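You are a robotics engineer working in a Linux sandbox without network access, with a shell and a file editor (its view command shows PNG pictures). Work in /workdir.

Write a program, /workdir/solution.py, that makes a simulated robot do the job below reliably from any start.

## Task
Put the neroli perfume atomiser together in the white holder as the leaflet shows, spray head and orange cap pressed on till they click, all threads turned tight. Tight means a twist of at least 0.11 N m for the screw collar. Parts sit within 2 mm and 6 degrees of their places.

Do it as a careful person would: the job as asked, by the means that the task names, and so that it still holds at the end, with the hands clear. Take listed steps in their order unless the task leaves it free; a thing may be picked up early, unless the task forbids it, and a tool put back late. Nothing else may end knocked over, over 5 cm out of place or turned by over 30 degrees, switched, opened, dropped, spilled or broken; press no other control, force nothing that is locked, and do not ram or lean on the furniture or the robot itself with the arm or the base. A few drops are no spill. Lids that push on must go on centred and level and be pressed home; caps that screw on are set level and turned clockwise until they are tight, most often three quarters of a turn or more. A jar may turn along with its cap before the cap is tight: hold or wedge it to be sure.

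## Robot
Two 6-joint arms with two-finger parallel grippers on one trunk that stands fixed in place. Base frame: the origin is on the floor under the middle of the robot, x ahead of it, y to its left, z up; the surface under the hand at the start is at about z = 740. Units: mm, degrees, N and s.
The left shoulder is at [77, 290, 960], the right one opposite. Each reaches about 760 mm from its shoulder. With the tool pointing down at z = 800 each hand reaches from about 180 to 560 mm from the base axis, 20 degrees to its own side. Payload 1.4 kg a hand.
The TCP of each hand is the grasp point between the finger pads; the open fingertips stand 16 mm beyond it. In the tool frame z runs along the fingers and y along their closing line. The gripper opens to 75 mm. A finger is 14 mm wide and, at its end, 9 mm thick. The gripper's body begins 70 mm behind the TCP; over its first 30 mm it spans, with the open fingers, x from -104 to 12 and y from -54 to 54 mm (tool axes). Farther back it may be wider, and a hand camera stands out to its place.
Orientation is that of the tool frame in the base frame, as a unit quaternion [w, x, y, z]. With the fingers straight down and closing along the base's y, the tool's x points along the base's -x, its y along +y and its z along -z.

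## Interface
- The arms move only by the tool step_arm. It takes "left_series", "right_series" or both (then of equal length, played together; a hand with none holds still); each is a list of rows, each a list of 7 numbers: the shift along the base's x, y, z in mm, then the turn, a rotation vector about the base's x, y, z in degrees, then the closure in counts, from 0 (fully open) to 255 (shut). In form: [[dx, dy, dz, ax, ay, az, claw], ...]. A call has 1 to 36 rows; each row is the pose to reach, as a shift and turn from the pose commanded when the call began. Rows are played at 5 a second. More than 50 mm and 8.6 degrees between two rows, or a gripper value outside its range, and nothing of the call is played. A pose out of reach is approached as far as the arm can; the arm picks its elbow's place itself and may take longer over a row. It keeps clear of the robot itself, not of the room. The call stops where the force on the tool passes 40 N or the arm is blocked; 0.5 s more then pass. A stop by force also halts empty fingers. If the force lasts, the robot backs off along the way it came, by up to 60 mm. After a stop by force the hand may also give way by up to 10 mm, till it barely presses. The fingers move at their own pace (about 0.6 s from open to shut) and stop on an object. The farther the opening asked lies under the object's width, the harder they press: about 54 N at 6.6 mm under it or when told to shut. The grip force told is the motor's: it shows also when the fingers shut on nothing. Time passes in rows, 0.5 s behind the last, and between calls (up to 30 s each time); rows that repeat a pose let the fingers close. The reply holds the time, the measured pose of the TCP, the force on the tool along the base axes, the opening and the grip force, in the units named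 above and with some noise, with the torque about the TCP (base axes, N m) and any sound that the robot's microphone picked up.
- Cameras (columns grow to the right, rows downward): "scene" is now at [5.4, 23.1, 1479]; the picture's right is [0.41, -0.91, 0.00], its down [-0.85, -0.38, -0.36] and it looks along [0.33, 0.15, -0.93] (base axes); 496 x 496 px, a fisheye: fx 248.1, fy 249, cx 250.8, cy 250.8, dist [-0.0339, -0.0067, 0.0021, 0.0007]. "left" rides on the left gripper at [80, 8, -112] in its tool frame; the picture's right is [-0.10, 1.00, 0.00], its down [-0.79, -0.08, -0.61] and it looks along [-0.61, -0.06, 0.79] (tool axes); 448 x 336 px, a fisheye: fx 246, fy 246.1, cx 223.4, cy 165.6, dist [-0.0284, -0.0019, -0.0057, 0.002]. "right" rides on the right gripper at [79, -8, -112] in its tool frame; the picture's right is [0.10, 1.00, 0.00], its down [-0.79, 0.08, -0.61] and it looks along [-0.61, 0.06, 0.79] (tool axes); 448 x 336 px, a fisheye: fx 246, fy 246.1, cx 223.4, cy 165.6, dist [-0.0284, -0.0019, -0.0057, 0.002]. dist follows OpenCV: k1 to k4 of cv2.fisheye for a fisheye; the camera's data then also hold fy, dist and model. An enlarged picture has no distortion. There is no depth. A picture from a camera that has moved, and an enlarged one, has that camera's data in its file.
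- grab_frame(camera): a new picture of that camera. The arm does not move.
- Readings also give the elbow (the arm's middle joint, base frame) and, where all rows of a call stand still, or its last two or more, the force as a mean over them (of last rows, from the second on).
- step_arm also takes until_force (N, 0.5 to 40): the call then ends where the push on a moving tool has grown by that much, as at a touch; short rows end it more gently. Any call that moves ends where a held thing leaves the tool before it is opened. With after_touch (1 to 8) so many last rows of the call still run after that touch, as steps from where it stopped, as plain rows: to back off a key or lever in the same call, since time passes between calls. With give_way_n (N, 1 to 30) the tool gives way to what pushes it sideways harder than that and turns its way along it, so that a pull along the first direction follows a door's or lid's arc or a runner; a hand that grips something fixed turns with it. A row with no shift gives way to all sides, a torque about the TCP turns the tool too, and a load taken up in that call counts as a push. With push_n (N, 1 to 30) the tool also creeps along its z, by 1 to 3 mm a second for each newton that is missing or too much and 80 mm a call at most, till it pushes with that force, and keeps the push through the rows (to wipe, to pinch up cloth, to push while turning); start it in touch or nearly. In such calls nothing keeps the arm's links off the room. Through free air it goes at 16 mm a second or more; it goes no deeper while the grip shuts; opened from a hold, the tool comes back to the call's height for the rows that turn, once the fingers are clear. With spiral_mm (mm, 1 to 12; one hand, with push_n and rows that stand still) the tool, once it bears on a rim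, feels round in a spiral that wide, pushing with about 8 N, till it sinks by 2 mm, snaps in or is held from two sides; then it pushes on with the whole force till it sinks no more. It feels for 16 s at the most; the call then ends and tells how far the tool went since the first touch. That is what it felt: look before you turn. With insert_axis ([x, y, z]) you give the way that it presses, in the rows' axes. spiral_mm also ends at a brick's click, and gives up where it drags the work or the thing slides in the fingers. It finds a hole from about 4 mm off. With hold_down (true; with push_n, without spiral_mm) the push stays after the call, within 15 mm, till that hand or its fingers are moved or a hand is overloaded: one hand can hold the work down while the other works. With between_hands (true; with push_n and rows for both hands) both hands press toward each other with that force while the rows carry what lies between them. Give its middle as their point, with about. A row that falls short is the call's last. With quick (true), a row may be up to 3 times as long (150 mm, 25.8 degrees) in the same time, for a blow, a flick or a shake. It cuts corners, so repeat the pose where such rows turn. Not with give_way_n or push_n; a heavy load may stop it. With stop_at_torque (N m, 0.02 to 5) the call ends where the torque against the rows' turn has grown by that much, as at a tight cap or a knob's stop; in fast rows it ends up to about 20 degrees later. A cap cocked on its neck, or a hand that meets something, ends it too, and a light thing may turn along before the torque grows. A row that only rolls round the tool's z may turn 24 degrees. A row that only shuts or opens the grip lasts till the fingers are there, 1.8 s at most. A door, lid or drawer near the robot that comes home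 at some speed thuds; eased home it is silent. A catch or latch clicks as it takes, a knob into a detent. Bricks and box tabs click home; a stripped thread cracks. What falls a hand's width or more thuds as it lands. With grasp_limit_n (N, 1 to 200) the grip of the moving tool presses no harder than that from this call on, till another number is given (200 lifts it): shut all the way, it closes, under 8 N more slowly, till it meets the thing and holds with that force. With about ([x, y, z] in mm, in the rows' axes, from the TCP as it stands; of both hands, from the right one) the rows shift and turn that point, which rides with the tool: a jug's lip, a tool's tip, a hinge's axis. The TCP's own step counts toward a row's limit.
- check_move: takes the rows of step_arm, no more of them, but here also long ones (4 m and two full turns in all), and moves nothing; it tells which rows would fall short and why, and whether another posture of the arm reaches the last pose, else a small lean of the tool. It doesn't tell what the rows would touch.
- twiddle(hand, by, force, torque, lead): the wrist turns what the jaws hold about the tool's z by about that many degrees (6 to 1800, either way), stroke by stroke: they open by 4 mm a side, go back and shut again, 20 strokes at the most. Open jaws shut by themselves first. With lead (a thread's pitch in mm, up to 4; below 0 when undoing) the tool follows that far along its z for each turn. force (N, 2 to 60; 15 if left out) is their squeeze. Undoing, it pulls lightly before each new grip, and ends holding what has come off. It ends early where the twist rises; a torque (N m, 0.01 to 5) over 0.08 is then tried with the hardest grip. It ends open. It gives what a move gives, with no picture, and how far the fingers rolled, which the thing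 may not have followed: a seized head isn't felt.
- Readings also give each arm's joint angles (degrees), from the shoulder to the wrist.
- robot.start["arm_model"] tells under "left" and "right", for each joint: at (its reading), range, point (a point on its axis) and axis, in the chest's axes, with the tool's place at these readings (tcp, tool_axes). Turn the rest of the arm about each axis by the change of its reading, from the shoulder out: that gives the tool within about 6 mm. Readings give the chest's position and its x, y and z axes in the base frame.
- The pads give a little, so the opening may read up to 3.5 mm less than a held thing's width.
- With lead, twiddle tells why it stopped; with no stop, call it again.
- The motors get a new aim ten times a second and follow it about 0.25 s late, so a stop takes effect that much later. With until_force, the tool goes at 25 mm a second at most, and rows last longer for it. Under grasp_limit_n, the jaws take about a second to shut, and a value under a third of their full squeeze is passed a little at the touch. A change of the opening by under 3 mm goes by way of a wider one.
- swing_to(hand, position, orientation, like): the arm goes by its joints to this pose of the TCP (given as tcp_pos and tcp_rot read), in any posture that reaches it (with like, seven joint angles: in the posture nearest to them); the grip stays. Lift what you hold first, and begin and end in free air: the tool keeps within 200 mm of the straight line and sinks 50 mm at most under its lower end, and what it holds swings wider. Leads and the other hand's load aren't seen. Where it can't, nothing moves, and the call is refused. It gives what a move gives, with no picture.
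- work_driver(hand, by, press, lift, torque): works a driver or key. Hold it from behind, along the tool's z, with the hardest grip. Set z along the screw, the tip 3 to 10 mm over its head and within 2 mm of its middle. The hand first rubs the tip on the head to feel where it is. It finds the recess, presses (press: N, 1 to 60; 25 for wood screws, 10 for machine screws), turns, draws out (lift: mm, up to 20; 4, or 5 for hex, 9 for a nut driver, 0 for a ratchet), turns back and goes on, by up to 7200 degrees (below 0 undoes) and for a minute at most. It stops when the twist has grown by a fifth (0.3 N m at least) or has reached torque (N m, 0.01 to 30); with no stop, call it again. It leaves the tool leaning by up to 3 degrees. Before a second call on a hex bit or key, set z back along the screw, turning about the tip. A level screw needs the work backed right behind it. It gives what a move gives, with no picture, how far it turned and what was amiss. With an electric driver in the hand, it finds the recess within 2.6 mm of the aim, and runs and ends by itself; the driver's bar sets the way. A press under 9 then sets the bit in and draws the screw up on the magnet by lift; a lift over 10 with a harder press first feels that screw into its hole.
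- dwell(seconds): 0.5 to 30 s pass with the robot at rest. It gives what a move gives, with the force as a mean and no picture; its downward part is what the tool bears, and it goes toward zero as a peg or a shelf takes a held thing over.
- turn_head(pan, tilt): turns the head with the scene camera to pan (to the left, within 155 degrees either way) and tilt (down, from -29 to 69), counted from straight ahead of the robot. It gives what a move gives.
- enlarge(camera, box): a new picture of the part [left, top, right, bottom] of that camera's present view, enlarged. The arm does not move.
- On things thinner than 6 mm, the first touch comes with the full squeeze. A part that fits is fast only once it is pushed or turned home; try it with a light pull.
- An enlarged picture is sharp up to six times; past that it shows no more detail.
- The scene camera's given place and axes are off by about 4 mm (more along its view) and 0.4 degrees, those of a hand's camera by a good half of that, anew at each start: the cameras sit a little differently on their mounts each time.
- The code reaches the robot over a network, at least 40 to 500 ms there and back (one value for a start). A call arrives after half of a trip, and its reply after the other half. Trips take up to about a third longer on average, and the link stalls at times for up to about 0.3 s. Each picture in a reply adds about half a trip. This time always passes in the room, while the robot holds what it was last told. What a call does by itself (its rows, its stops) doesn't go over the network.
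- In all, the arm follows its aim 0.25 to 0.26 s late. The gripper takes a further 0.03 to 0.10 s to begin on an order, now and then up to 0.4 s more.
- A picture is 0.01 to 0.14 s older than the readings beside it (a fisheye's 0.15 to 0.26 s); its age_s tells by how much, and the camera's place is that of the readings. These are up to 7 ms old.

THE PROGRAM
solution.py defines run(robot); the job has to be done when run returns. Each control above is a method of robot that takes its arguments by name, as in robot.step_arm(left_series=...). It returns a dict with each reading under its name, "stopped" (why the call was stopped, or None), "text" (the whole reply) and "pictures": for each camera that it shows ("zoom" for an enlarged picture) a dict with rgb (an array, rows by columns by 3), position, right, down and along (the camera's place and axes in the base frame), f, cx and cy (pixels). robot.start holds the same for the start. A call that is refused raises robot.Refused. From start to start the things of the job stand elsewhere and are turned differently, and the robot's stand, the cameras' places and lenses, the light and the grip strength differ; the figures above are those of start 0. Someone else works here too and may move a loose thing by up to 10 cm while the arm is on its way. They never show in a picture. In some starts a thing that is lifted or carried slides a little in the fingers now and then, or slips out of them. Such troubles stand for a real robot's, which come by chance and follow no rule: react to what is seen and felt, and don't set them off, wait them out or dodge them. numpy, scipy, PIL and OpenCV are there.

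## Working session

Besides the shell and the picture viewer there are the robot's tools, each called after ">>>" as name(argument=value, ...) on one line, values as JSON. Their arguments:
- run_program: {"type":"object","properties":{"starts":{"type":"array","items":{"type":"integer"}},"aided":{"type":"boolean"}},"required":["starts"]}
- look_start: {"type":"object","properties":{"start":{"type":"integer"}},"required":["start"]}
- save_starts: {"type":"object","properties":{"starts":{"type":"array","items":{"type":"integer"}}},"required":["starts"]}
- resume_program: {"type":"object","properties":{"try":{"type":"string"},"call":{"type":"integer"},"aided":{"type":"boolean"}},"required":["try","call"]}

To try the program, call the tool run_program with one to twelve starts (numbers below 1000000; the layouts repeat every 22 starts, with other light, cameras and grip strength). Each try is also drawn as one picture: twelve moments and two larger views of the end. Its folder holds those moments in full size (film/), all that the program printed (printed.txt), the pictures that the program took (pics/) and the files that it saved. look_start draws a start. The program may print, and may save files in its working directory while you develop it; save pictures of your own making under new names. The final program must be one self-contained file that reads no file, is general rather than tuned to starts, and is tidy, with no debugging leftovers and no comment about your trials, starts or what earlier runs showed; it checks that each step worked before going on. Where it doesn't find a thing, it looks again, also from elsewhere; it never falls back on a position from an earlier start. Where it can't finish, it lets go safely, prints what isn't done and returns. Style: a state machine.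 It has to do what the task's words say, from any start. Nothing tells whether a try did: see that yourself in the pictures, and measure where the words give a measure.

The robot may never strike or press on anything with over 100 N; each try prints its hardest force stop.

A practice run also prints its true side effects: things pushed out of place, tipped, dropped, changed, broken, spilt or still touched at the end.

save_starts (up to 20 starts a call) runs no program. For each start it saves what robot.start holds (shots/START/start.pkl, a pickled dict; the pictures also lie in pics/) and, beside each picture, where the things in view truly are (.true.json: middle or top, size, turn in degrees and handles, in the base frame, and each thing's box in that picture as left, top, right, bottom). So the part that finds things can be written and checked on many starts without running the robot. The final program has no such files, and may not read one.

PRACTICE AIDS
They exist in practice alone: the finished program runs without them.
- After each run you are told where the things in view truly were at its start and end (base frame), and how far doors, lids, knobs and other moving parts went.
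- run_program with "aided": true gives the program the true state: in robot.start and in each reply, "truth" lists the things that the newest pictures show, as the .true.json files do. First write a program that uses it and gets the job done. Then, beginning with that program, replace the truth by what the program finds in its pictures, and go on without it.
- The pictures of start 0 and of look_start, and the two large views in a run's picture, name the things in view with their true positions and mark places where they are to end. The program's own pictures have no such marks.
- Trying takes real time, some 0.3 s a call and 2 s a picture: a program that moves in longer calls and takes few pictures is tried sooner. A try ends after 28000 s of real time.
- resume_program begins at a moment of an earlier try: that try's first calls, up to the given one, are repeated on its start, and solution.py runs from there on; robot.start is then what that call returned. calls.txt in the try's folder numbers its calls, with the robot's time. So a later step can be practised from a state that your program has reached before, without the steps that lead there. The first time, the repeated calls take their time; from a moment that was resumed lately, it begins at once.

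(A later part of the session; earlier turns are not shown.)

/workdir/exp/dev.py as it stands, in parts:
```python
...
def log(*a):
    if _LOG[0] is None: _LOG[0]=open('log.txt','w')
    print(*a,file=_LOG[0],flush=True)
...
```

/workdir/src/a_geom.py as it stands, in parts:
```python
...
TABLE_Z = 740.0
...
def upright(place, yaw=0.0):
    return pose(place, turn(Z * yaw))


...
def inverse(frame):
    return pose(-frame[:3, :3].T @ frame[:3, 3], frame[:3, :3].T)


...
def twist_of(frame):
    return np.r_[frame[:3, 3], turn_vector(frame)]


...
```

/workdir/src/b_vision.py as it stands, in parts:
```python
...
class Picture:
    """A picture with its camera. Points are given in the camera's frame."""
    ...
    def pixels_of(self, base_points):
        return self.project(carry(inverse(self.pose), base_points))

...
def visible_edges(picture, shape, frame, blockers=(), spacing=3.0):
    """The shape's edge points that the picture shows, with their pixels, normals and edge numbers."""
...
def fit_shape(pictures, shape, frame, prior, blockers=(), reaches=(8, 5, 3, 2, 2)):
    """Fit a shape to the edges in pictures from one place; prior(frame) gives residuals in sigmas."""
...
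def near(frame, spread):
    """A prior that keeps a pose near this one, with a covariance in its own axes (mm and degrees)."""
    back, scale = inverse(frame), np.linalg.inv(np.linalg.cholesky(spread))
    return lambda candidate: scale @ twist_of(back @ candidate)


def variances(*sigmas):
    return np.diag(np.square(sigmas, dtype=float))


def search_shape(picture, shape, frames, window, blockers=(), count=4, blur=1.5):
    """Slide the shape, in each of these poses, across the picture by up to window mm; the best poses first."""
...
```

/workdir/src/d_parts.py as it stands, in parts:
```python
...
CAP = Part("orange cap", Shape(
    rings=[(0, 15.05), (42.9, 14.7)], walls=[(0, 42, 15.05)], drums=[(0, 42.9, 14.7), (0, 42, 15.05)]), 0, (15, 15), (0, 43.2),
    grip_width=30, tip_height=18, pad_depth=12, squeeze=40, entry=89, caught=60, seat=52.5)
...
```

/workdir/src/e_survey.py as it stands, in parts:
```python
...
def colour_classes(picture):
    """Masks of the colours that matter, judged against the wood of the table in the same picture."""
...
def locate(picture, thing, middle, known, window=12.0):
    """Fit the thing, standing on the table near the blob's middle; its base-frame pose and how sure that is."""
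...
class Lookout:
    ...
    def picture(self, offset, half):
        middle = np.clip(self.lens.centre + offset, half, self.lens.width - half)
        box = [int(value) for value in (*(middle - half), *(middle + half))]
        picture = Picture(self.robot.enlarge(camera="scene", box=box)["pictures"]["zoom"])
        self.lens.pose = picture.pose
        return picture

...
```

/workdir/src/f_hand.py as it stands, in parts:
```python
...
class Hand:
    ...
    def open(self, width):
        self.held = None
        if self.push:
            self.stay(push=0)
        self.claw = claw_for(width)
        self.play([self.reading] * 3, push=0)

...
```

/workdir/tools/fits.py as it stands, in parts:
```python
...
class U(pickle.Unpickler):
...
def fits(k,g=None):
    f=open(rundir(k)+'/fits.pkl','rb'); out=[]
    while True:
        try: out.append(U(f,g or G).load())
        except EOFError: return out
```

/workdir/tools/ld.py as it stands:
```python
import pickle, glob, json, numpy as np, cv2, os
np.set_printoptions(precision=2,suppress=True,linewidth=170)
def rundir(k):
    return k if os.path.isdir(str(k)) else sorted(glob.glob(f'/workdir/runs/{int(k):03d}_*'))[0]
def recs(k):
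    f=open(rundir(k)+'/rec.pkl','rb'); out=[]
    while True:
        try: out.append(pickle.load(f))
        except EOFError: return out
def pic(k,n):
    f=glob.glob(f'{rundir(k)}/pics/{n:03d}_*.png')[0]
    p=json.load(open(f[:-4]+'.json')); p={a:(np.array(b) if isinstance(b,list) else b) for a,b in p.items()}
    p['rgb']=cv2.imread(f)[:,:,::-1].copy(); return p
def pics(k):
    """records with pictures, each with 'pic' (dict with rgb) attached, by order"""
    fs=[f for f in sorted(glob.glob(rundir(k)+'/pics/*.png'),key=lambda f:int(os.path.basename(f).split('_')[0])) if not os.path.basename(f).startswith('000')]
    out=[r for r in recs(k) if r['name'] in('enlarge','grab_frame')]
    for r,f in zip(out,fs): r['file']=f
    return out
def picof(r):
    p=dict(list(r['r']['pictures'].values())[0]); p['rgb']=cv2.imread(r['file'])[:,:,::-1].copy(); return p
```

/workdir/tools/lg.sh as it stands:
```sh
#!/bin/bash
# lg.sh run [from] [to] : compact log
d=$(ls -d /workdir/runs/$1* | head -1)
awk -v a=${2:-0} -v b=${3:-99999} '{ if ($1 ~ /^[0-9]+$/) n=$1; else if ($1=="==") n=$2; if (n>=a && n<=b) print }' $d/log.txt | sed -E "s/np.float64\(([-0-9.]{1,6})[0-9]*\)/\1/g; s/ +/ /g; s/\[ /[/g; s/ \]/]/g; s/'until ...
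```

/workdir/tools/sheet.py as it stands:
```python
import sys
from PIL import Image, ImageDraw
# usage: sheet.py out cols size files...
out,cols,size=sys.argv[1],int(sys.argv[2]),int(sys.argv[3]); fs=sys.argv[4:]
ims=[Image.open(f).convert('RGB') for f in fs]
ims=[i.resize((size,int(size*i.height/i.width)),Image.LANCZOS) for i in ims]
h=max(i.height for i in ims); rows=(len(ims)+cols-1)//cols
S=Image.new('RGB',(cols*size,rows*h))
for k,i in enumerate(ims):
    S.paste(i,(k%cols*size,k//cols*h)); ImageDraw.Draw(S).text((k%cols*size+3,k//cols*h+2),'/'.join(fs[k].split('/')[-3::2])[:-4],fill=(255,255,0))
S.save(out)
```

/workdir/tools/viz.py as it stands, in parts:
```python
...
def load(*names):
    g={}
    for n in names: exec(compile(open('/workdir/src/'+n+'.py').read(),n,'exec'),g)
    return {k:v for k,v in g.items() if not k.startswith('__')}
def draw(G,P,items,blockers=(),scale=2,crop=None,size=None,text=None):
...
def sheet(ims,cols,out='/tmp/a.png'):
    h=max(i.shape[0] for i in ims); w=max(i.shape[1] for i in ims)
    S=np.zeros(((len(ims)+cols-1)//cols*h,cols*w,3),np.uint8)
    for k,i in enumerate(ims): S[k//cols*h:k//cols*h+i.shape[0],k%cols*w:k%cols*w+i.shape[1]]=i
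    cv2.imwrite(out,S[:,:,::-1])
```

```bash
cd /workdir; ls runs/013_start6/pics | head -40; tools/py tools/sheet.py /tmp/a.png 2 670 runs/013_start6/ov_027_0.jpg runs/013_start6/ov_029_0.jpg runs/013_start6/ov_043_0.jpg runs/013_start6/ov_095_0.jpg; cat runs/013_start0/calls.txt | tail -5; cat shots/0/pics/*scene.true.json | head -c 2500
```

```text
000_left.json
000_left.png
000_right.json
000_right.png
000_scene.json
000_scene.png
005_zoom.json
005_zoom.png
007_zoom.json
007_zoom.png
010_zoom.json
010_zoom.png
012_zoom.json
012_zoom.png
015_zoom.json
015_zoom.png
017_zoom.json
017_zoom.png
018_zoom.json
018_zoom.png
020_zoom.json
020_zoom.png
021_zoom.json
021_zoom.png
022_zoom.json
022_zoom.png
023_zoom.json
023_zoom.png
024_zoom.json
024_zoom.png
026_zoom.json
026_zoom.png
027_zoom.json
027_zoom.png
028_zoom.json
028_zoom.png
029_zoom.json
029_zoom.png
033_zoom.json
033_zoom.png
21 39.5 s enlarge
22 42.4 s enlarge
23 46.0 s enlarge
24 47.5 s enlarge
25 49.3 s enlarge
{"time_s": 0.0, "things": [{"name": "neroli flask", "centre": [563.0, 60.0, 780.0], "size": [44.0, 30.0, 81.0], "yaw": 51.0, "tilt": 0, "foot_top_z": [740.0, 821.0], "box": [296, 174, 313, 197]}, {"name": "spray pump", "centre": [434.0, 204.0, 797.0], "size": [16.0, 16.0, 88.0], "yaw": -115.0, "tilt": 0, "foot_top_z": [753.0, 841.0]}, {"name": "screw collar", "centre": [414.0, 69.0, 748.0], "size": [28.0, 28.0, 16.0], "yaw": -117.0, "tilt": 0, "foot_top_z": [740.0, 755.0], "box": [283, 217, 291, 227]}, {"name": "spray head", "centre": [453.0, -268.0, 747.0], "size": [14.0, 14.0, 14.0], "yaw": -108.0, "tilt": 0, "foot_top_z": [740.0, 754.0]}, {"name": "perfume overcap", "centre": [522.0, -202.0, 761.0], "size": [30.0, 30.0, 43.0], "yaw": -14.0, "tilt": 0, "foot_top_z": [740.0, 783.0], "box": [361, 218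, 373, 231]}, {"name": "pump holder", "centre": [434.0, 204.0, 781.0], "size": [64.0, 64.0, 82.0], "yaw": -115.0, "tilt": 0, "foot_top_z": [740.0, 822.0], "box": [243, 191, 266, 214]}, {"name": "red lipstick refill", "centre": [436.0, 296.0, 779.0], "size": [21.0, 21.0, 63.0], "yaw": -90.0, "tilt": 0, "foot_top_z": [748.0, 811.0]}, {"name": "pink lipstick refill", "centre": [484.0, 296.0, 779.0], "size": [21.0, 21.0, 63.0], "yaw": -90.0, "tilt": 0, "foot_top_z": [748.0, 811.0]}, {"name": "orange lipstick refill", "centre": [436.0, 344.0, 779.0], "size": [21.0, 21.0, 63.0], "yaw": -90.0, "tilt": 0, "foot_top_z": [748.0, 811.0]}, {"name": "refill holder", "centre": [460.0, 320.0, 754.0], "size": [96.0, 96.0, 28.0], "yaw": -90.0, "tilt": 0, "foot_top_z": [740.0, 768.0], "box": [207, 170, 236, 200]}, {"name": "purple lipstick refill", "centre": [484.0, 344.0, 779.0], "size": [21.0, 21.0, 63.0], "yaw": -90.0, "tilt": 0, "foot_top_z": [748.0, 811.0]}, {"name": "cream header sign", "centre": [580.0, 290.0, 795.0], "size": [140.0, 4.0, 100.0], "yaw": -90.0, "tilt": 0, "foot_top_z": [745.0, 845.0], "box": [229, 143, 251, 164]}, {"name": "slotted sign holder", "centre": [580.0, 290.0, 749.0], "size": [156.0, 44.0, 18.0], "yaw": -90.0, "tilt": 0, "foot_top_z": [740.0, 758.0], "box": [226, 158, 244, 169]}]}
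```

View /tmp/a.png

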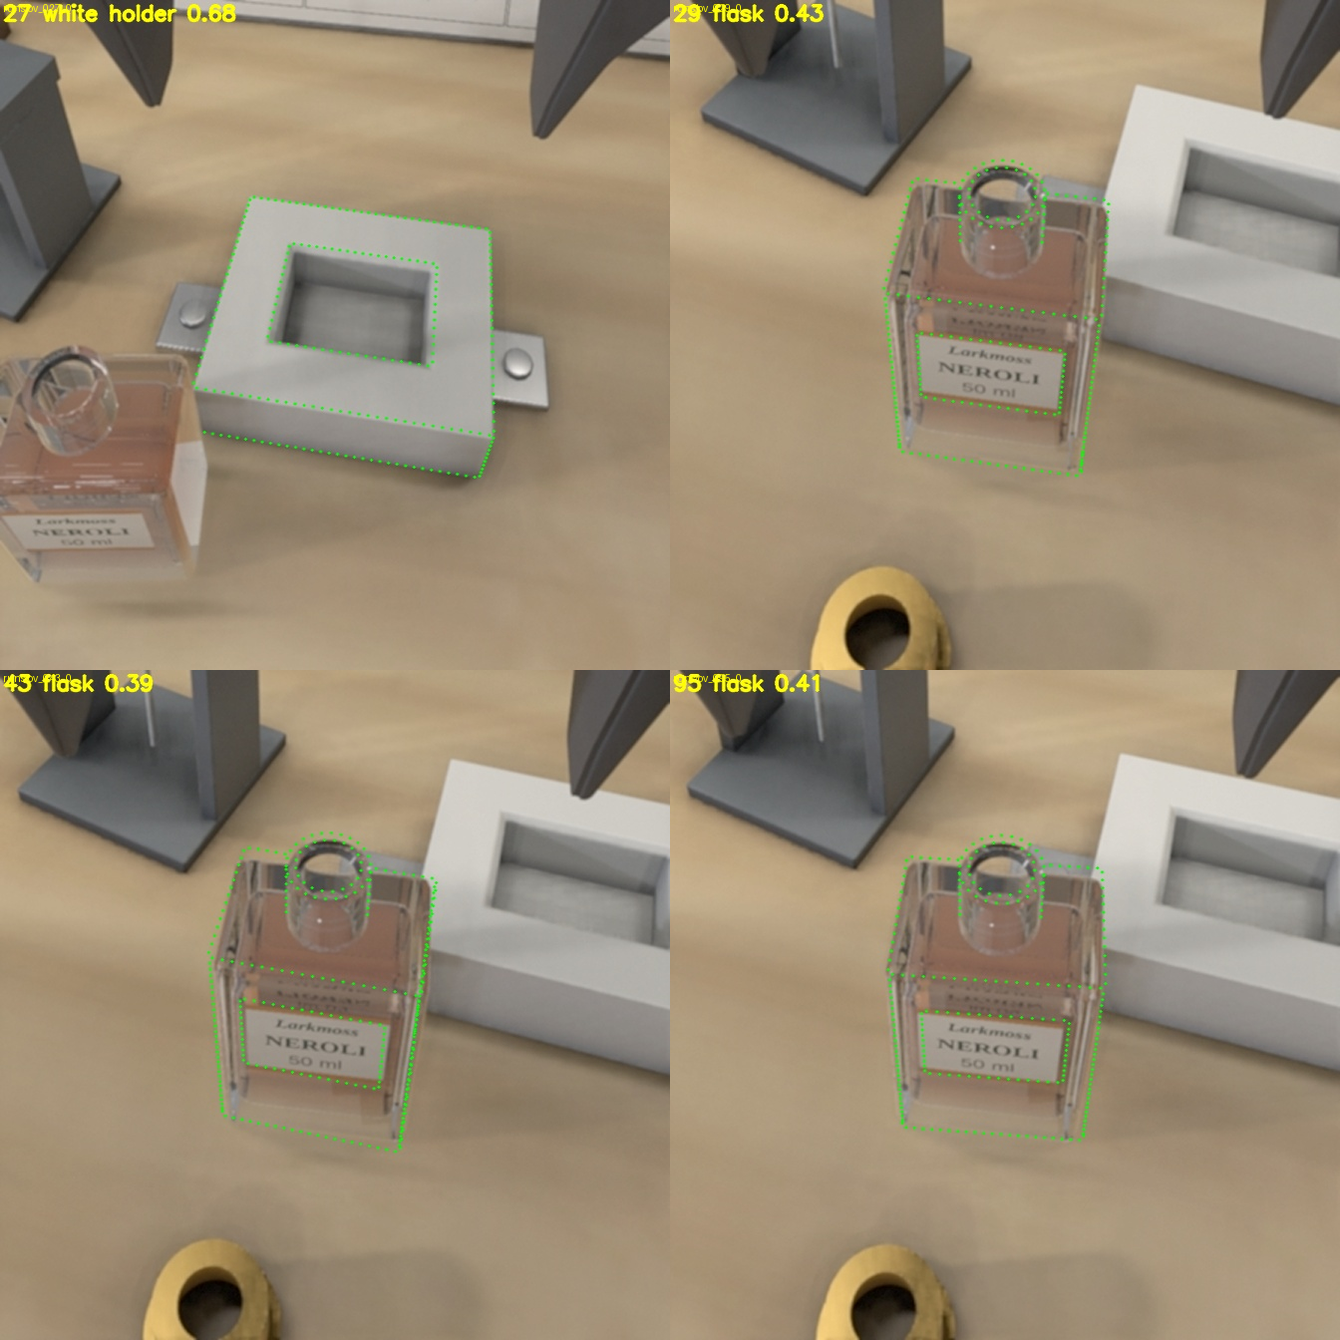

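```bash
cd /workdir; cat tools/fits.py tools/cal.py; cat /tmp/c1.py; tools/lg.sh 012 | grep -E "fit (flask|white)" | head -30; ls runs/012_start3/ov_* | head -30
```

```text
from cal import *
import pickle
class U(pickle.Unpickler):
    def __init__(s,f,g): super().__init__(f); s.g=g
    def persistent_load(s,p): return eval(p,s.g)
def fits(k,g=None):
    f=open(rundir(k)+'/fits.pkl','rb'); out=[]
    while True:
        try: out.append(U(f,g or G).load())
        except EOFError: return out
# joint fit of shape dimensions and per-picture poses
from ld import *; from viz import *
from scipy.optimize import least_squares
G=load('a_geom','b_vision','c_arm','d_parts'); globals().update(G)
def caldims(make,d0,free,obs,iters=(3,2,2,2),verbose=True):
    """obs: list of [picture, frame, blockers, prior or None]"""
    d=np.array(d0,float)
    for reach in iters:
        data=[]
        for o in obs:
            P,fr,bl=o[:3]
            sh=make(d); eye=inverse(fr)[:3,3]; step=3*np.linalg.norm(eye)/P.focal[0]
            pts,pix,nr,num=visible_edges(P,sh,fr,bl); off,w=match_edges(P,pix,nr,num,reach)
            allp,_,alln=sh.edges(eye,step)
            J=[]
            for k in free:
                dd=d.copy(); dd[k]+=1e-4; p2,_,n2=make(dd).edges(eye,step)
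                idx=[np.argmin(((allp-p)**2).sum(1)) for p in pts]
                if len(p2)!=len(allp): dd[k]-=2e-4; p2,_,n2=make(dd).edges(eye,step); J.append(-(p2[idx]-pts)/1e-4)
                else: J.append((p2[idx]-pts)/1e-4)
            data.append((P,fr,pts,np.array(J),pix+nr*off[:,None],nr,w,o[3] if len(o)>3 else None))
        nf=len(free)
        def res(x):
            out=[]
            for i,(P,fr,pts,J,tg,nr,w,pr) in enumerate(data):
                f=fr@twist(x[nf+6*i:nf+6*i+6]); q=pts+np.tensordot(x[:nf],J,1)
                out.append(np.sqrt(w)*((P.project(carry(f,q))-tg)*nr).sum(1))
                out.append(x[nf+6*i:nf+6*i+6]*1e-2)
                if pr: out.append(pr(f)*.3)
            out.append(x[:nf]*.1)
            return np.concatenate(out)
        s=least_squares(res,np.zeros(nf+6*len(obs)),loss='cauchy',f_scale=.25*reach,max_nfev=15)
        d[free]+=s.x[:nf]
        for i,o in enumerate(obs): o[1]=o[1]@twist(s.x[nf+6*i:nf+6*i+6])
        if verbose: print(reach,d,np.median(np.abs(s.fun)))
    return d
def pnp(P,obj,px):
    K=np.array([[P.focal[0],0,P.centre[0]],[0,P.focal[1],P.centre[1]],[0,0,1]])
    ok,r,t=cv2.solvePnP(np.array(obj,float),np.array(px,float),K,None,flags=cv2.SOLVEPNP_SQPNP)
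    return pose(t.ravel(),cv2.Rodrigues(r)[0])
from fits import *
F=fits(12); F10=fits(10)
def P_(f): return Picture(f['pic'])
def onaxis(FF,n):
    i=[k for k,f in enumerate(FF) if f['n']==n][0]; h=[f for f in FF[:i] if f['thing']=='white holder'][-1]
    H=h['fit']; back=inverse(H)
    return [P_(FF[i]),FF[i]['fit'],FF[i]['blockers'],lambda fr:twist_of(back@fr)[[0,1,3,4]]/[.03,.03,.03,.03]]
def free(FF,n):
    f=[f for f in FF if f['n']==n][0]; return [P_(f),f['fit'],f['blockers']]
print([(f['n'],f['thing'][:6]) for f in F if f['thing']!='white holder'])
def collar(d): return Shape(rings=[(d[0],d[1]),(d[2],d[3]),(d[2],d[4])],walls=[(2,15,d[3])],drums=[(d[0]-.1,d[0],d[1]),(0,d[2],d[3])])
ns=[f['n'] for f in F if f['thing']=='collar']
obs=[onaxis(F,n) for n in ns if n>200]
for o in obs: o[1]=o[1]
d=caldims(collar,[0,14,15.3,11.25,6.3],[1,2,3,4],obs,iters=(4,3,3,2,2))
for o,n in zip(obs,[n for n in ns if n>200]):
    h=[f for f in F if f['thing']=='white holder' and f['n']<n][-1]; print(n,twist_of(inverse(h['fit'])@o[1]))
sheet([draw(G,o[0],[(collar(d),o[1])],o[2],crop=15,size=500)[::-1,::-1] for o in (obs[0],obs[-2],obs[-1])],3)
 12 fit white holder s=0.86 n=390 d=[4.6 -7.1 -0.5 -0.2 -0.2 -1.3] sig=[16.1 15.6 10.7 1.9 2. 2.1] f=492 dist=249
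 14 fit flask s=0.60 n=399 d=[5.4 -4.1 -0.9 0.4 -0.4 0.6] sig=[8.3 8.4 1.9 0.7 0.8 8.] f=659 dist=272
 18 fit flask s=0.61 n=546 d=[0.7 2.1 -0.5 0. -0.1 0.2] sig=[2.9 2.9 1.4 0.4 0.4 2.1] f=742 dist=221
 29 fit flask s=0.59 n=507 d=[0.3 0.8 1.2 1. -0.2 -0.2] sig=[1.3 4.3 3. 4. 1.2 1.2] f=591 dist=173
 34 fit flask s=0.67 n=508 d=[0.2 -0.1 0.4 0.3 -0.1 -0.1] sig=[1.3 4.2 3. 4. 1.2 1.2] f=593 dist=173
 35 fit white holder s=0.86 n=494 d=[0.6 -0.9 1.3 -0. -0. -0.3] sig=[1.9 1.8 1.6 0.4 0.4 0.5] f=640 dist=186
 38 fit flask s=0.66 n=508 d=[0. -0.3 0.7 0.4 0.1 -0.1] sig=[1.3 4.2 3. 4. 1.2 1.2] f=585 dist=172
 39 fit white holder s=0.84 n=524 d=[0.2 0.2 0.1 0. 0. -0.] sig=[0.5 0.5 0.6 0.2 0.4 0.2] f=635 dist=178
 57 fit flask s=0.67 n=409 d=[0. -0. -0.3 -0.3 -0.1 -0.1] sig=[1.3 4.1 3. 4. 1.2 1.2] f=585 dist=172
 61 fit white holder s=0.89 n=487 d=[0.7 1. 0.5 0.1 -0.1 0.1] sig=[1.6 1.6 1.3 0.4 0.4 0.4] f=783 dist=244
 62 fit flask s=0.60 n=453 d=[-0.2 -0.6 -1.7 0. 0.2 0.2] sig=[1. 1. 3. 1. 1.1 1.] f=868 dist=261
 84 fit white holder s=0.88 n=180 d=[-0.8 -0.8 -0.1 -0. 0. -0.4] sig=[2.1 2.1 1.7 0.5 0.5 0.4] f=696 dist=261
 94 fit white holder s=0.87 n=233 d=[0.5 -0.4 -0. -0. 0. -0.] sig=[0.9 0.9 0.8 0.3 0.4 0.3] f=710 dist=256
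 124 fit white holder s=0.81 n=334 d=[0.8 -0.2 0.4 0. -0. -0.1] sig=[1.5 1.5 1.3 0.4 0.4 0.3] f=624 dist=219
 143 fit white holder s=0.79 n=498 d=[0.2 0.8 0.1 0. 0. 0.1] sig=[1.6 1.6 1.4 0.4 0.4 0.3] f=695 dist=236
 146 fit white holder s=0.82 n=511 d=[-0.7 -0.7 -0.3 -0. 0. -0.] sig=[0.5 0.5 0.6 0.2 0.3 0.2] f=693 dist=230
 164 fit white holder s=0.91 n=531 d=[-1.1 -0.5 0.1 -0. 0.1 -0.2] sig=[1.5 1.6 1.3 0.4 0.4 0.3] f=732 dist=210
 178 fit white holder s=0.90 n=530 d=[-0.6 -0.2 0. 0. 0.1 -0.] sig=[1.5 1.5 1.3 0.4 0.4 0.3] f=726 dist=208
 192 fit white holder s=0.89 n=534 d=[-0.8 -0.3 0. 0. 0.1 -0.1] sig=[1.4 1.4 1.3 0.3 0.4 0.3] f=715 dist=201
 205 fit white holder s=0.85 n=541 d=[-0.8 -0.4 -0. -0. 0.1 -0.] sig=[1.4 1.4 1.3 0.3 0.4 0.3] f=722 dist=203
 218 fit white holder s=0.87 n=552 d=[-0.4 0.2 0.1 0. 0.1 -0.] sig=[1.4 1.4 1.3 0.3 0.3 0.3] f=733 dist=202
 231 fit white holder s=0.85 n=561 d=[-0.3 -0.3 -0.1 0. 0. -0.] sig=[1.4 1.4 1.3 0.3 0.3 0.3] f=722 dist=201
 245 fit white holder s=0.87 n=546 d=[-0.6 -0.1 -0.1 0. 0. -0.1] sig=[1.3 1.3 1.3 0.3 0.3 0.3] f=718 dist=199
 258 fit white holder s=0.89 n=540 d=[-0.3 -0.4 0. 0. 0. -0.1] sig=[1.3 1.3 1.3 0.3 0.3 0.3] f=720 dist=200
 272 fit white holder s=0.86 n=546 d=[-0.7 -0.2 -0. 0. 0.1 -0.] sig=[1.3 1.3 1.3 0.3 0.3 0.3] f=721 dist=198
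 277 fit white holder s=0.88 n=548 d=[1.4 0.8 0.3 0.1 -0.1 0.2] sig=[1. 1.1 1. 0.3 0.3 0.3] f=836 dist=234
 300 fit white holder s=0.81 n=353 d=[0.9 -0.1 -0.5 -0. -0. 0.] sig=[1.5 1.5 1.3 0.3 0.4 0.3] f=623 dist=218
 310 fit white holder s=0.81 n=382 d=[-0.9 -1.5 -0.3 -0.1 0.1 -0.1] sig=[0.9 0.9 0.8 0.3 0.3 0.2] f=615 dist=211
 333 fit white holder s=0.81 n=373 d=[1. 0.2 0.1 0. -0. 0.] sig=[1.3 1.3 1.2 0.3 0.3 0.3] f=622 dist=216
 357 fit white holder s=0.85 n=270 d=[0.4 0.2 -0.2 -0. 0. 0.] sig=[1.5 1.5 1.3 0.3 0.3 0.3] f=662 dist=236
runs/012_start3/ov_012_0.jpg
runs/012_start3/ov_014_0.jpg
runs/012_start3/ov_018_0.jpg
runs/012_start3/ov_029_0.jpg
runs/012_start3/ov_034_0.jpg
runs/012_start3/ov_035_0.jpg
runs/012_start3/ov_038_0.jpg
runs/012_start3/ov_039_0.jpg
runs/012_start3/ov_057_0.jpg
runs/012_start3/ov_061_0.jpg
runs/012_start3/ov_062_0.jpg
runs/012_start3/ov_065_0.jpg
runs/012_start3/ov_068_0.jpg
runs/012_start3/ov_077_0.jpg
runs/012_start3/ov_083_0.jpg
runs/012_start3/ov_084_0.jpg
runs/012_start3/ov_093_0.jpg
runs/012_start3/ov_094_0.jpg
runs/012_start3/ov_120_0.jpg
runs/012_start3/ov_124_0.jpg
runs/012_start3/ov_125_0.jpg
runs/012_start3/ov_128_0.jpg
runs/012_start3/ov_130_0.jpg
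runs/012_start3/ov_138_0.jpg
runs/012_start3/ov_142_0.jpg
runs/012_start3/ov_143_0.jpg
runs/012_start3/ov_145_0.jpg
runs/012_start3/ov_146_0.jpg
runs/012_start3/ov_160_0.jpg
runs/012_start3/ov_164_0.jpg
```

```bash
cd /workdir; cat tools/viz.py tools/ld.py; cat > /tmp/v1.py <<'E'
from fits import *
F=fits('012')
ims=[]
for n in (18,29,57,62):
    f=[f for f in F if f['n']==n][0]
    im=f['pic']['rgb'][::-1,::-1]
    ims.append(cv2.resize(im,None,fx=1.6,fy=1.6,interpolation=cv2.INTER_CUBIC))
cv2.imwrite('/tmp/a.png',np.vstack([np.hstack(ims[:2]),np.hstack(ims[2:])])[:,:,::-1])
E
tools/py /tmp/v1.py
```

```text
import numpy as np, cv2
def load(*names):
    g={}
    for n in names: exec(compile(open('/workdir/src/'+n+'.py').read(),n,'exec'),g)
    return {k:v for k,v in g.items() if not k.startswith('__')}
def draw(G,P,items,blockers=(),scale=2,crop=None,size=None,text=None):
    im=(255*(P.rgb/255.)**0.7).astype(np.uint8)
    pts=[G['visible_edges'](P,sh,fr,blockers,spacing=4)[1] for sh,fr in items]
    x0=y0=0
    if crop is not None:
        a=np.concatenate(pts)
        if len(a):
            c=(a.min(0)+a.max(0))/2; h=int(min((a.max(0)-a.min(0)).max()/2+crop,min(im.shape[:2])//2))
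            x0=int(np.clip(c[0]-h,0,im.shape[1]-2*h)); y0=int(np.clip(c[1]-h,0,im.shape[0]-2*h)); im=im[y0:y0+2*h,x0:x0+2*h]
    if size: scale=size/im.shape[1]
    im=cv2.resize(im,(int(round(im.shape[1]*scale)),int(round(im.shape[0]*scale))),interpolation=cv2.INTER_CUBIC)
    for k,p in enumerate(pts):
        for u,v in p: cv2.circle(im,(int(((u-x0+.5)*scale-.5)*16),int(((v-y0+.5)*scale-.5)*16)),12,[(0,255,0),(255,0,255),(0,255,255),(255,0,0)][k%4],-1,cv2.LINE_AA,4)
    if text: cv2.putText(im,text,(3,12),0,.4,(255,255,0),1,cv2.LINE_AA)
    return im
def sheet(ims,cols,out='/tmp/a.png'):
    h=max(i.shape[0] for i in ims); w=max(i.shape[1] for i in ims)
    S=np.zeros(((len(ims)+cols-1)//cols*h,cols*w,3),np.uint8)
    for k,i in enumerate(ims): S[k//cols*h:k//cols*h+i.shape[0],k%cols*w:k%cols*w+i.shape[1]]=i
    cv2.imwrite(out,S[:,:,::-1])
import pickle, glob, json, numpy as np, cv2, os
np.set_printoptions(precision=2,suppress=True,linewidth=170)
def rundir(k):
    return k if os.path.isdir(str(k)) else sorted(glob.glob(f'/workdir/runs/{int(k):03d}_*'))[0]
def recs(k):
    f=open(rundir(k)+'/rec.pkl','rb'); out=[]
    while True:
        try: out.append(pickle.load(f))
        except EOFError: return out
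def pic(k,n):
    f=glob.glob(f'{rundir(k)}/pics/{n:03d}_*.png')[0]
    p=json.load(open(f[:-4]+'.json')); p={a:(np.array(b) if isinstance(b,list) else b) for a,b in p.items()}
    p['rgb']=cv2.imread(f)[:,:,::-1].copy(); return p
def pics(k):
    """records with pictures, each with 'pic' (dict with rgb) attached, by order"""
    fs=[f for f in sorted(glob.glob(rundir(k)+'/pics/*.png'),key=lambda f:int(os.path.basename(f).split('_')[0])) if not os.path.basename(f).startswith('000')]
    out=[r for r in recs(k) if r['name'] in('enlarge','grab_frame')]
    for r,f in zip(out,fs): r['file']=f
    return out
def picof(r):
    p=dict(list(r['r']['pictures'].values())[0]); p['rgb']=cv2.imread(r['file'])[:,:,::-1].copy(); return p
```

View /tmp/a.png

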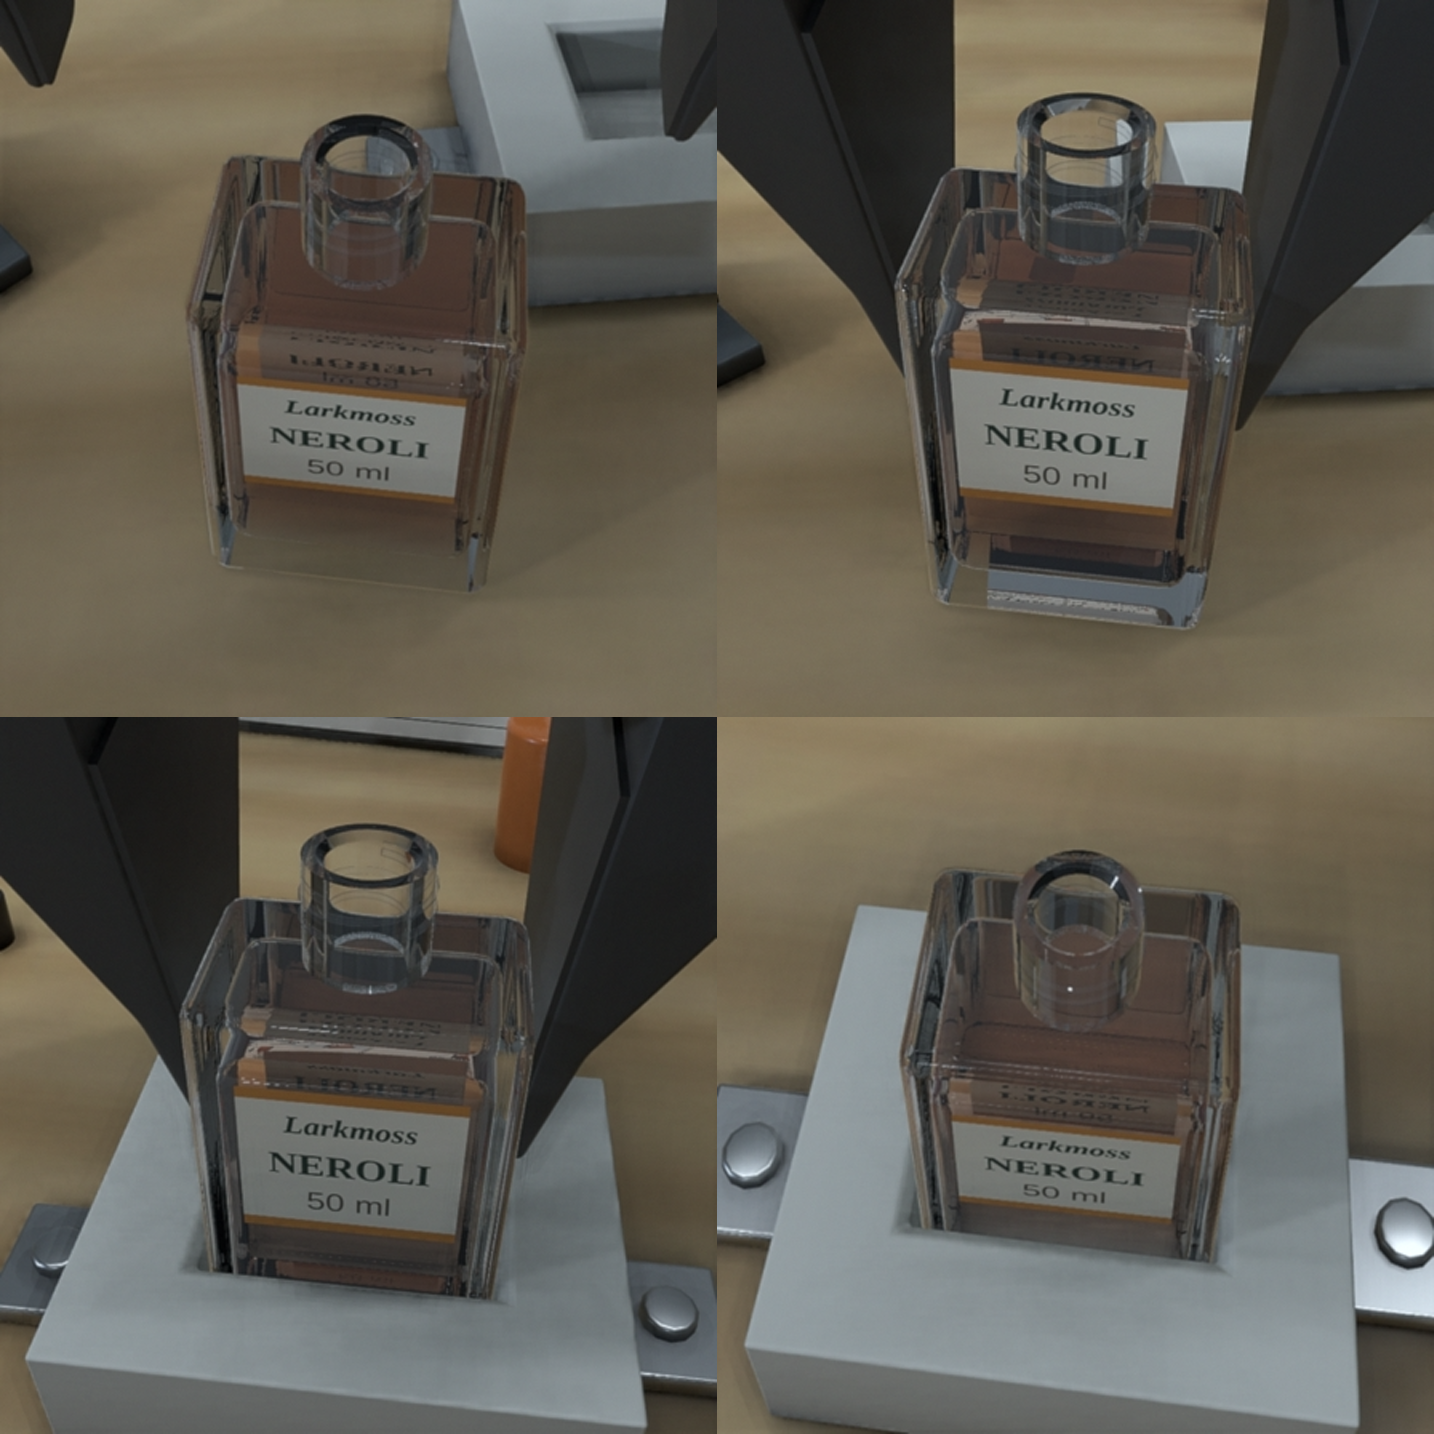

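```bash
cd /workdir; cat >> tools/fits.py <<'E'
def locs(k,g=None):
    f=open(rundir(k)+'/locs.pkl','rb'); out=[]
    while True:
        try: out.append(U(f,g or G).load())
        except EOFError: return out
E
sed -i "s/G=load('a_geom','b_vision','c_arm','d_parts')/G=load('a_geom','b_vision','c_arm','d_parts','e_survey','f_hand','g_plan')/" tools/cal.py
sed -i "s|return k if os.path.isdir(str(k)) else sorted(glob.glob(f'/workdir/runs/{int(k):03d}_\*'))\[0\]|return k if os.path.isdir(str(k)) else sorted(glob.glob(f'/workdir/runs/{k}*' if '_' in str(k) else f'/workdir/runs/{int(k):03d}_*'))[0]|" tools/ld.py
cat > /tmp/v1.py <<'E'
from fits import *
ims=[]
for k,ns in (('013_start0',(18,19,20,21)),('013_start6',(18,32,35,46))):
  L=locs(k)
  for n in ns:
    l=[l for l in L if l['n']==n][0]; P=Picture(l['pic'])
    ims.append(draw(G,P,[(l['thing'].shape,inverse(P.pose)@l['place'])] if l['place'] is not None else [],size=380,text=f"{n} {l['worth']:.2f}"))
sheet(ims,4)
E
tools/py /tmp/v1.py; ls runs/013_start0/pics/*.png | head -20
```

```text
runs/013_start0/pics/000_left.png
runs/013_start0/pics/000_right.png
runs/013_start0/pics/000_scene.png
runs/013_start0/pics/005_zoom.png
runs/013_start0/pics/008_zoom.png
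runs/013_start0/pics/010_zoom.png
runs/013_start0/pics/013_zoom.png
runs/013_start0/pics/015_zoom.png
runs/013_start0/pics/018_zoom.png
runs/013_start0/pics/020_zoom.png
runs/013_start0/pics/021_zoom.png
runs/013_start0/pics/022_zoom.png
runs/013_start0/pics/023_zoom.png
runs/013_start0/pics/024_zoom.png
runs/013_start0/pics/026_zoom.png
runs/013_start0/pics/027_zoom.png
runs/013_start0/pics/028_zoom.png
runs/013_start0/pics/030_zoom.png
runs/013_start0/pics/031_zoom.png
runs/013_start0/pics/032_zoom.png
```

View /tmp/a.png

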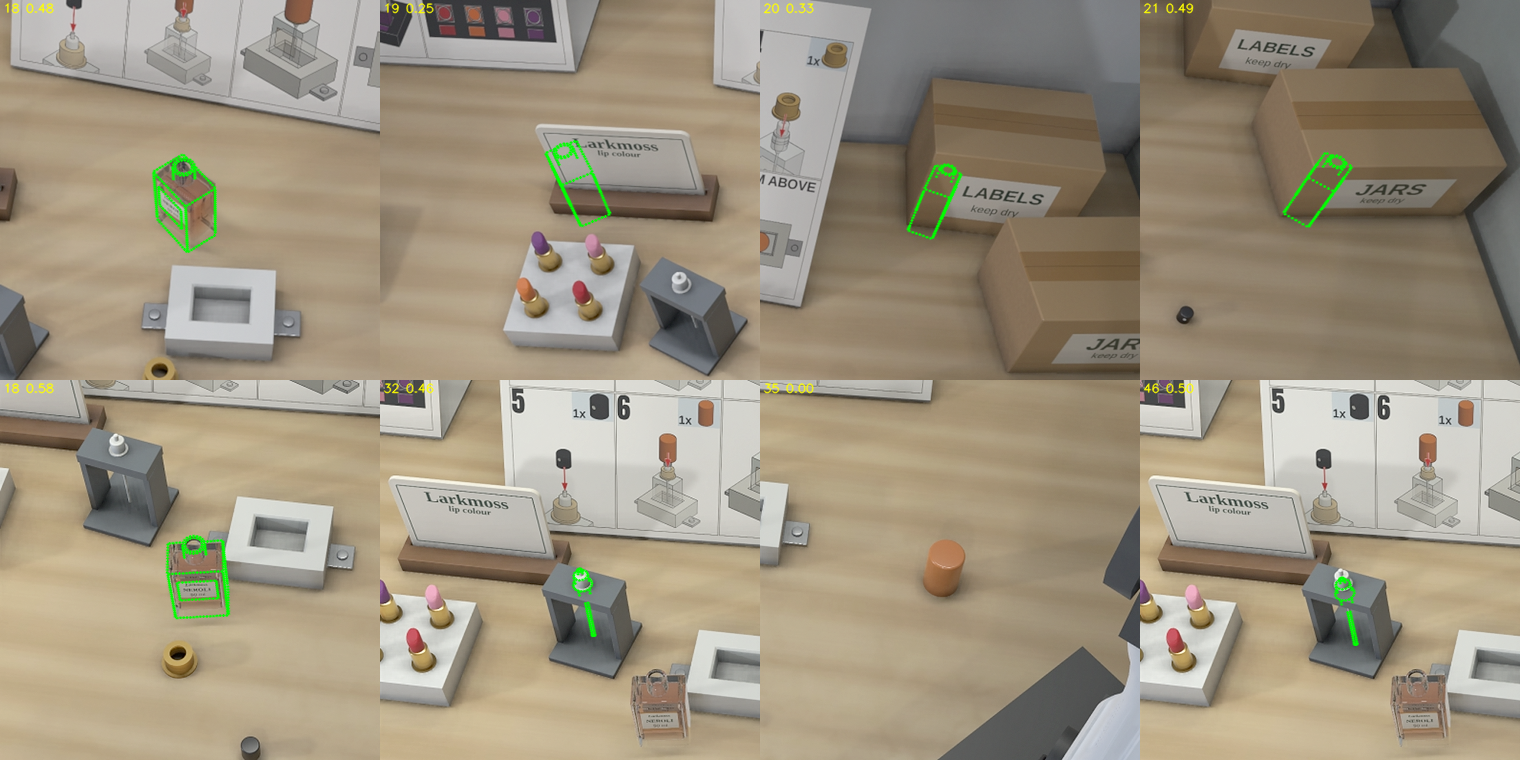

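```bash
cd /workdir; for d in runs/013_* runs/012_* runs/006_start{0,1,2,4,5,6,7,8,9,10}; do echo $d $(stat -c '%w' $d/rec.pkl | cut -c12-19) $(stat -c '%y' $d/rec.pkl | cut -c12-19) $(stat -c '%y' $d/film.png | cut -c12-19) $(tail -1 $d/calls.txt); done; cat > /tmp/v1.py <<'E'
from fits import *
L=locs('013_start6')
for n in (24,35,41):
    l=[l for l in L if l['n']==n][0]; P=Picture(l['pic'])
    c=colour_classes(P); print(n,c[CAP].sum(), l['middle'])
    logs=np.log(P.smooth+4); red,yellow=logs[...,0]-logs[...,1],logs[...,1]-logs[...,2]
    u,v=P.pixels_of(l['middle']).astype(int); print(red[v,u]-np.median(red),yellow[v,u]-np.median(yellow), P.rgb[v,u], np.median(P.rgb.reshape(-1,3),0))
    print(locate(P,CAP,l['middle'],l['known'])[1], [ (t.name,p[:3,3]) for t,p in l['known'].items()])
E
tools/py /tmp/v1.py
```

```text
runs/013_start0 11:47:54 11:48:58 00:00:00 25 49.3 s enlarge
runs/013_start6 11:47:54 11:52:46 00:00:00 95 198.6 s enlarge
runs/012_start3 11:23:25 11:35:01 00:00:00 394 515.3 s enlarge
runs/006_start0 10:44:43 10:45:05 00:00:00 20 25.1 s enlarge
runs/006_start1 10:44:28 10:44:48 00:00:00 20 16.8 s enlarge
runs/006_start2 10:44:43 10:45:00 00:00:00 20 15.5 s enlarge
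runs/006_start4 10:44:30 10:44:53 00:00:00 20 18.1 s enlarge
runs/006_start5 10:44:26 10:44:51 00:00:00 20 23.4 s enlarge
runs/006_start6 10:44:08 10:44:37 00:00:00 20 19.5 s enlarge
runs/006_start7 10:44:08 10:44:36 00:00:00 20 16.9 s enlarge
runs/006_start8 10:44:06 10:44:33 00:00:00 20 15.7 s enlarge
runs/006_start9 10:44:04 10:44:33 00:00:00 20 17.6 s enlarge
runs/006_start10 10:44:31 10:44:51 00:00:00 20 17.1 s enlarge
24 2852 [ 318. -460.  762.]
0.21901512 -0.00085020065 [185. 130. 100.] [142. 122.  91.]
0.904315710067749 [('white holder', array([ 468.93, -353.15,  767.4 ])), ('flask', array([ 466.86, -270.48,  740.  ])), ('pump stand', array([ 586.47, -274.41,  740.  ])), ('pump', array([ 586.39, -274.04,  822.  ])), ('collar', array([ 428.49, -223.78,  740.  ])), ('spray head', array([ 329.85, -224.74,  740.  ]))]
35 2863 [ 317.64 -459.35  761.6 ]
0.2743163 0.073483944 [166. 109.  77.] [142. 122.  91.]
0.0 [('white holder', array([ 468.93, -353.15,  767.4 ])), ('pump stand', array([ 586.04, -274.36,  740.  ])), ('orange cap', array([ 317.64, -459.35,  740.  ])), ('pump', array([ 586.01, -273.6 ,  822.  ])), ('collar', array([ 428.23, -223.76,  740.  ])), ('spray head', array([ 329.44, -224.85,  740.  ]))]
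41 2847 [ 318. -460.  762.]
0.21748734 0.001049757 [186. 132. 102.] [142. 122.  91.]
0.8773349523544312 [('white holder', array([ 468.93, -353.15,  767.4 ])), ('pump stand', array([ 586.04, -274.36,  740.  ])), ('pump', array([ 586.01, -273.6 ,  822.  ])), ('collar', array([ 428.23, -223.76,  740.  ])), ('spray head', array([ 329.44, -224.85,  740.  ])), ('flask', array([ 466.84, -270.79,  740.  ]))]
```

```bash
cd /workdir; cat > /tmp/v1.py <<'E'
from fits import *
L=locs('013_start6')
for n in (24,35):
    l=[l for l in L if l['n']==n][0]; picture=P=Picture(l['pic']); thing=CAP; middle=l['middle']; known=l['known']
    to_camera = inverse(picture.pose)
    blockers = [(other.shape, to_camera @ place, 1.0) for other, place in known.items() if other is not thing]
    foot = np.r_[middle[:2], TABLE_Z + thing.foot]
    frames = [to_camera @ upright(foot, 0)]
    print(len(visible_edges(P,thing.shape,frames[0],blockers)[0]),len(visible_edges(P,thing.shape,frames[0],[])[0]))
    for b,t in zip(blockers,[k for k in known if k is not thing]): print(t.name,len(visible_edges(P,thing.shape,frames[0],[b])[0]))
    print(len(search_shape(picture, thing.shape, frames, 12, blockers, count=6)))
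E
tools/py /tmp/v1.py
```

```text
110 110
white holder 110
flask 110
pump stand 110
pump 110
collar 110
spray head 110
1
112 112
white holder 112
pump stand 112
pump 112
collar 112
spray head 112
1
```

```bash
cd /workdir; cat >> /tmp/v1.py <<'E'
    fr=search_shape(picture, thing.shape, frames, 12, blockers, count=6)[0]
    print(twist_of(inverse(frames[0])@fr))
    prior = near(to_camera @ upright(foot), variances(30, 30, 3, 0.4, 0.4, 1e4))
    fit = fit_shape([picture], thing.shape, fr, prior, blockers, (4, 3, 2)); print(fit.support,twist_of(inverse(frames[0])@fit.frame))
E
tools/py /tmp/v1.py | grep -v "^[a-z]"
```

```text
110 110
1
[ 0.    0.79 -0.44  0.    0.    0.  ]
0.904315710067749 [-0.37  0.67  0.02  0.02 -0.01 30.47]
112 112
1
[0. 0. 0. 0. 0. 0.]
0.0 [-0.01  0.01 -0.    0.    0.   95.98]
```

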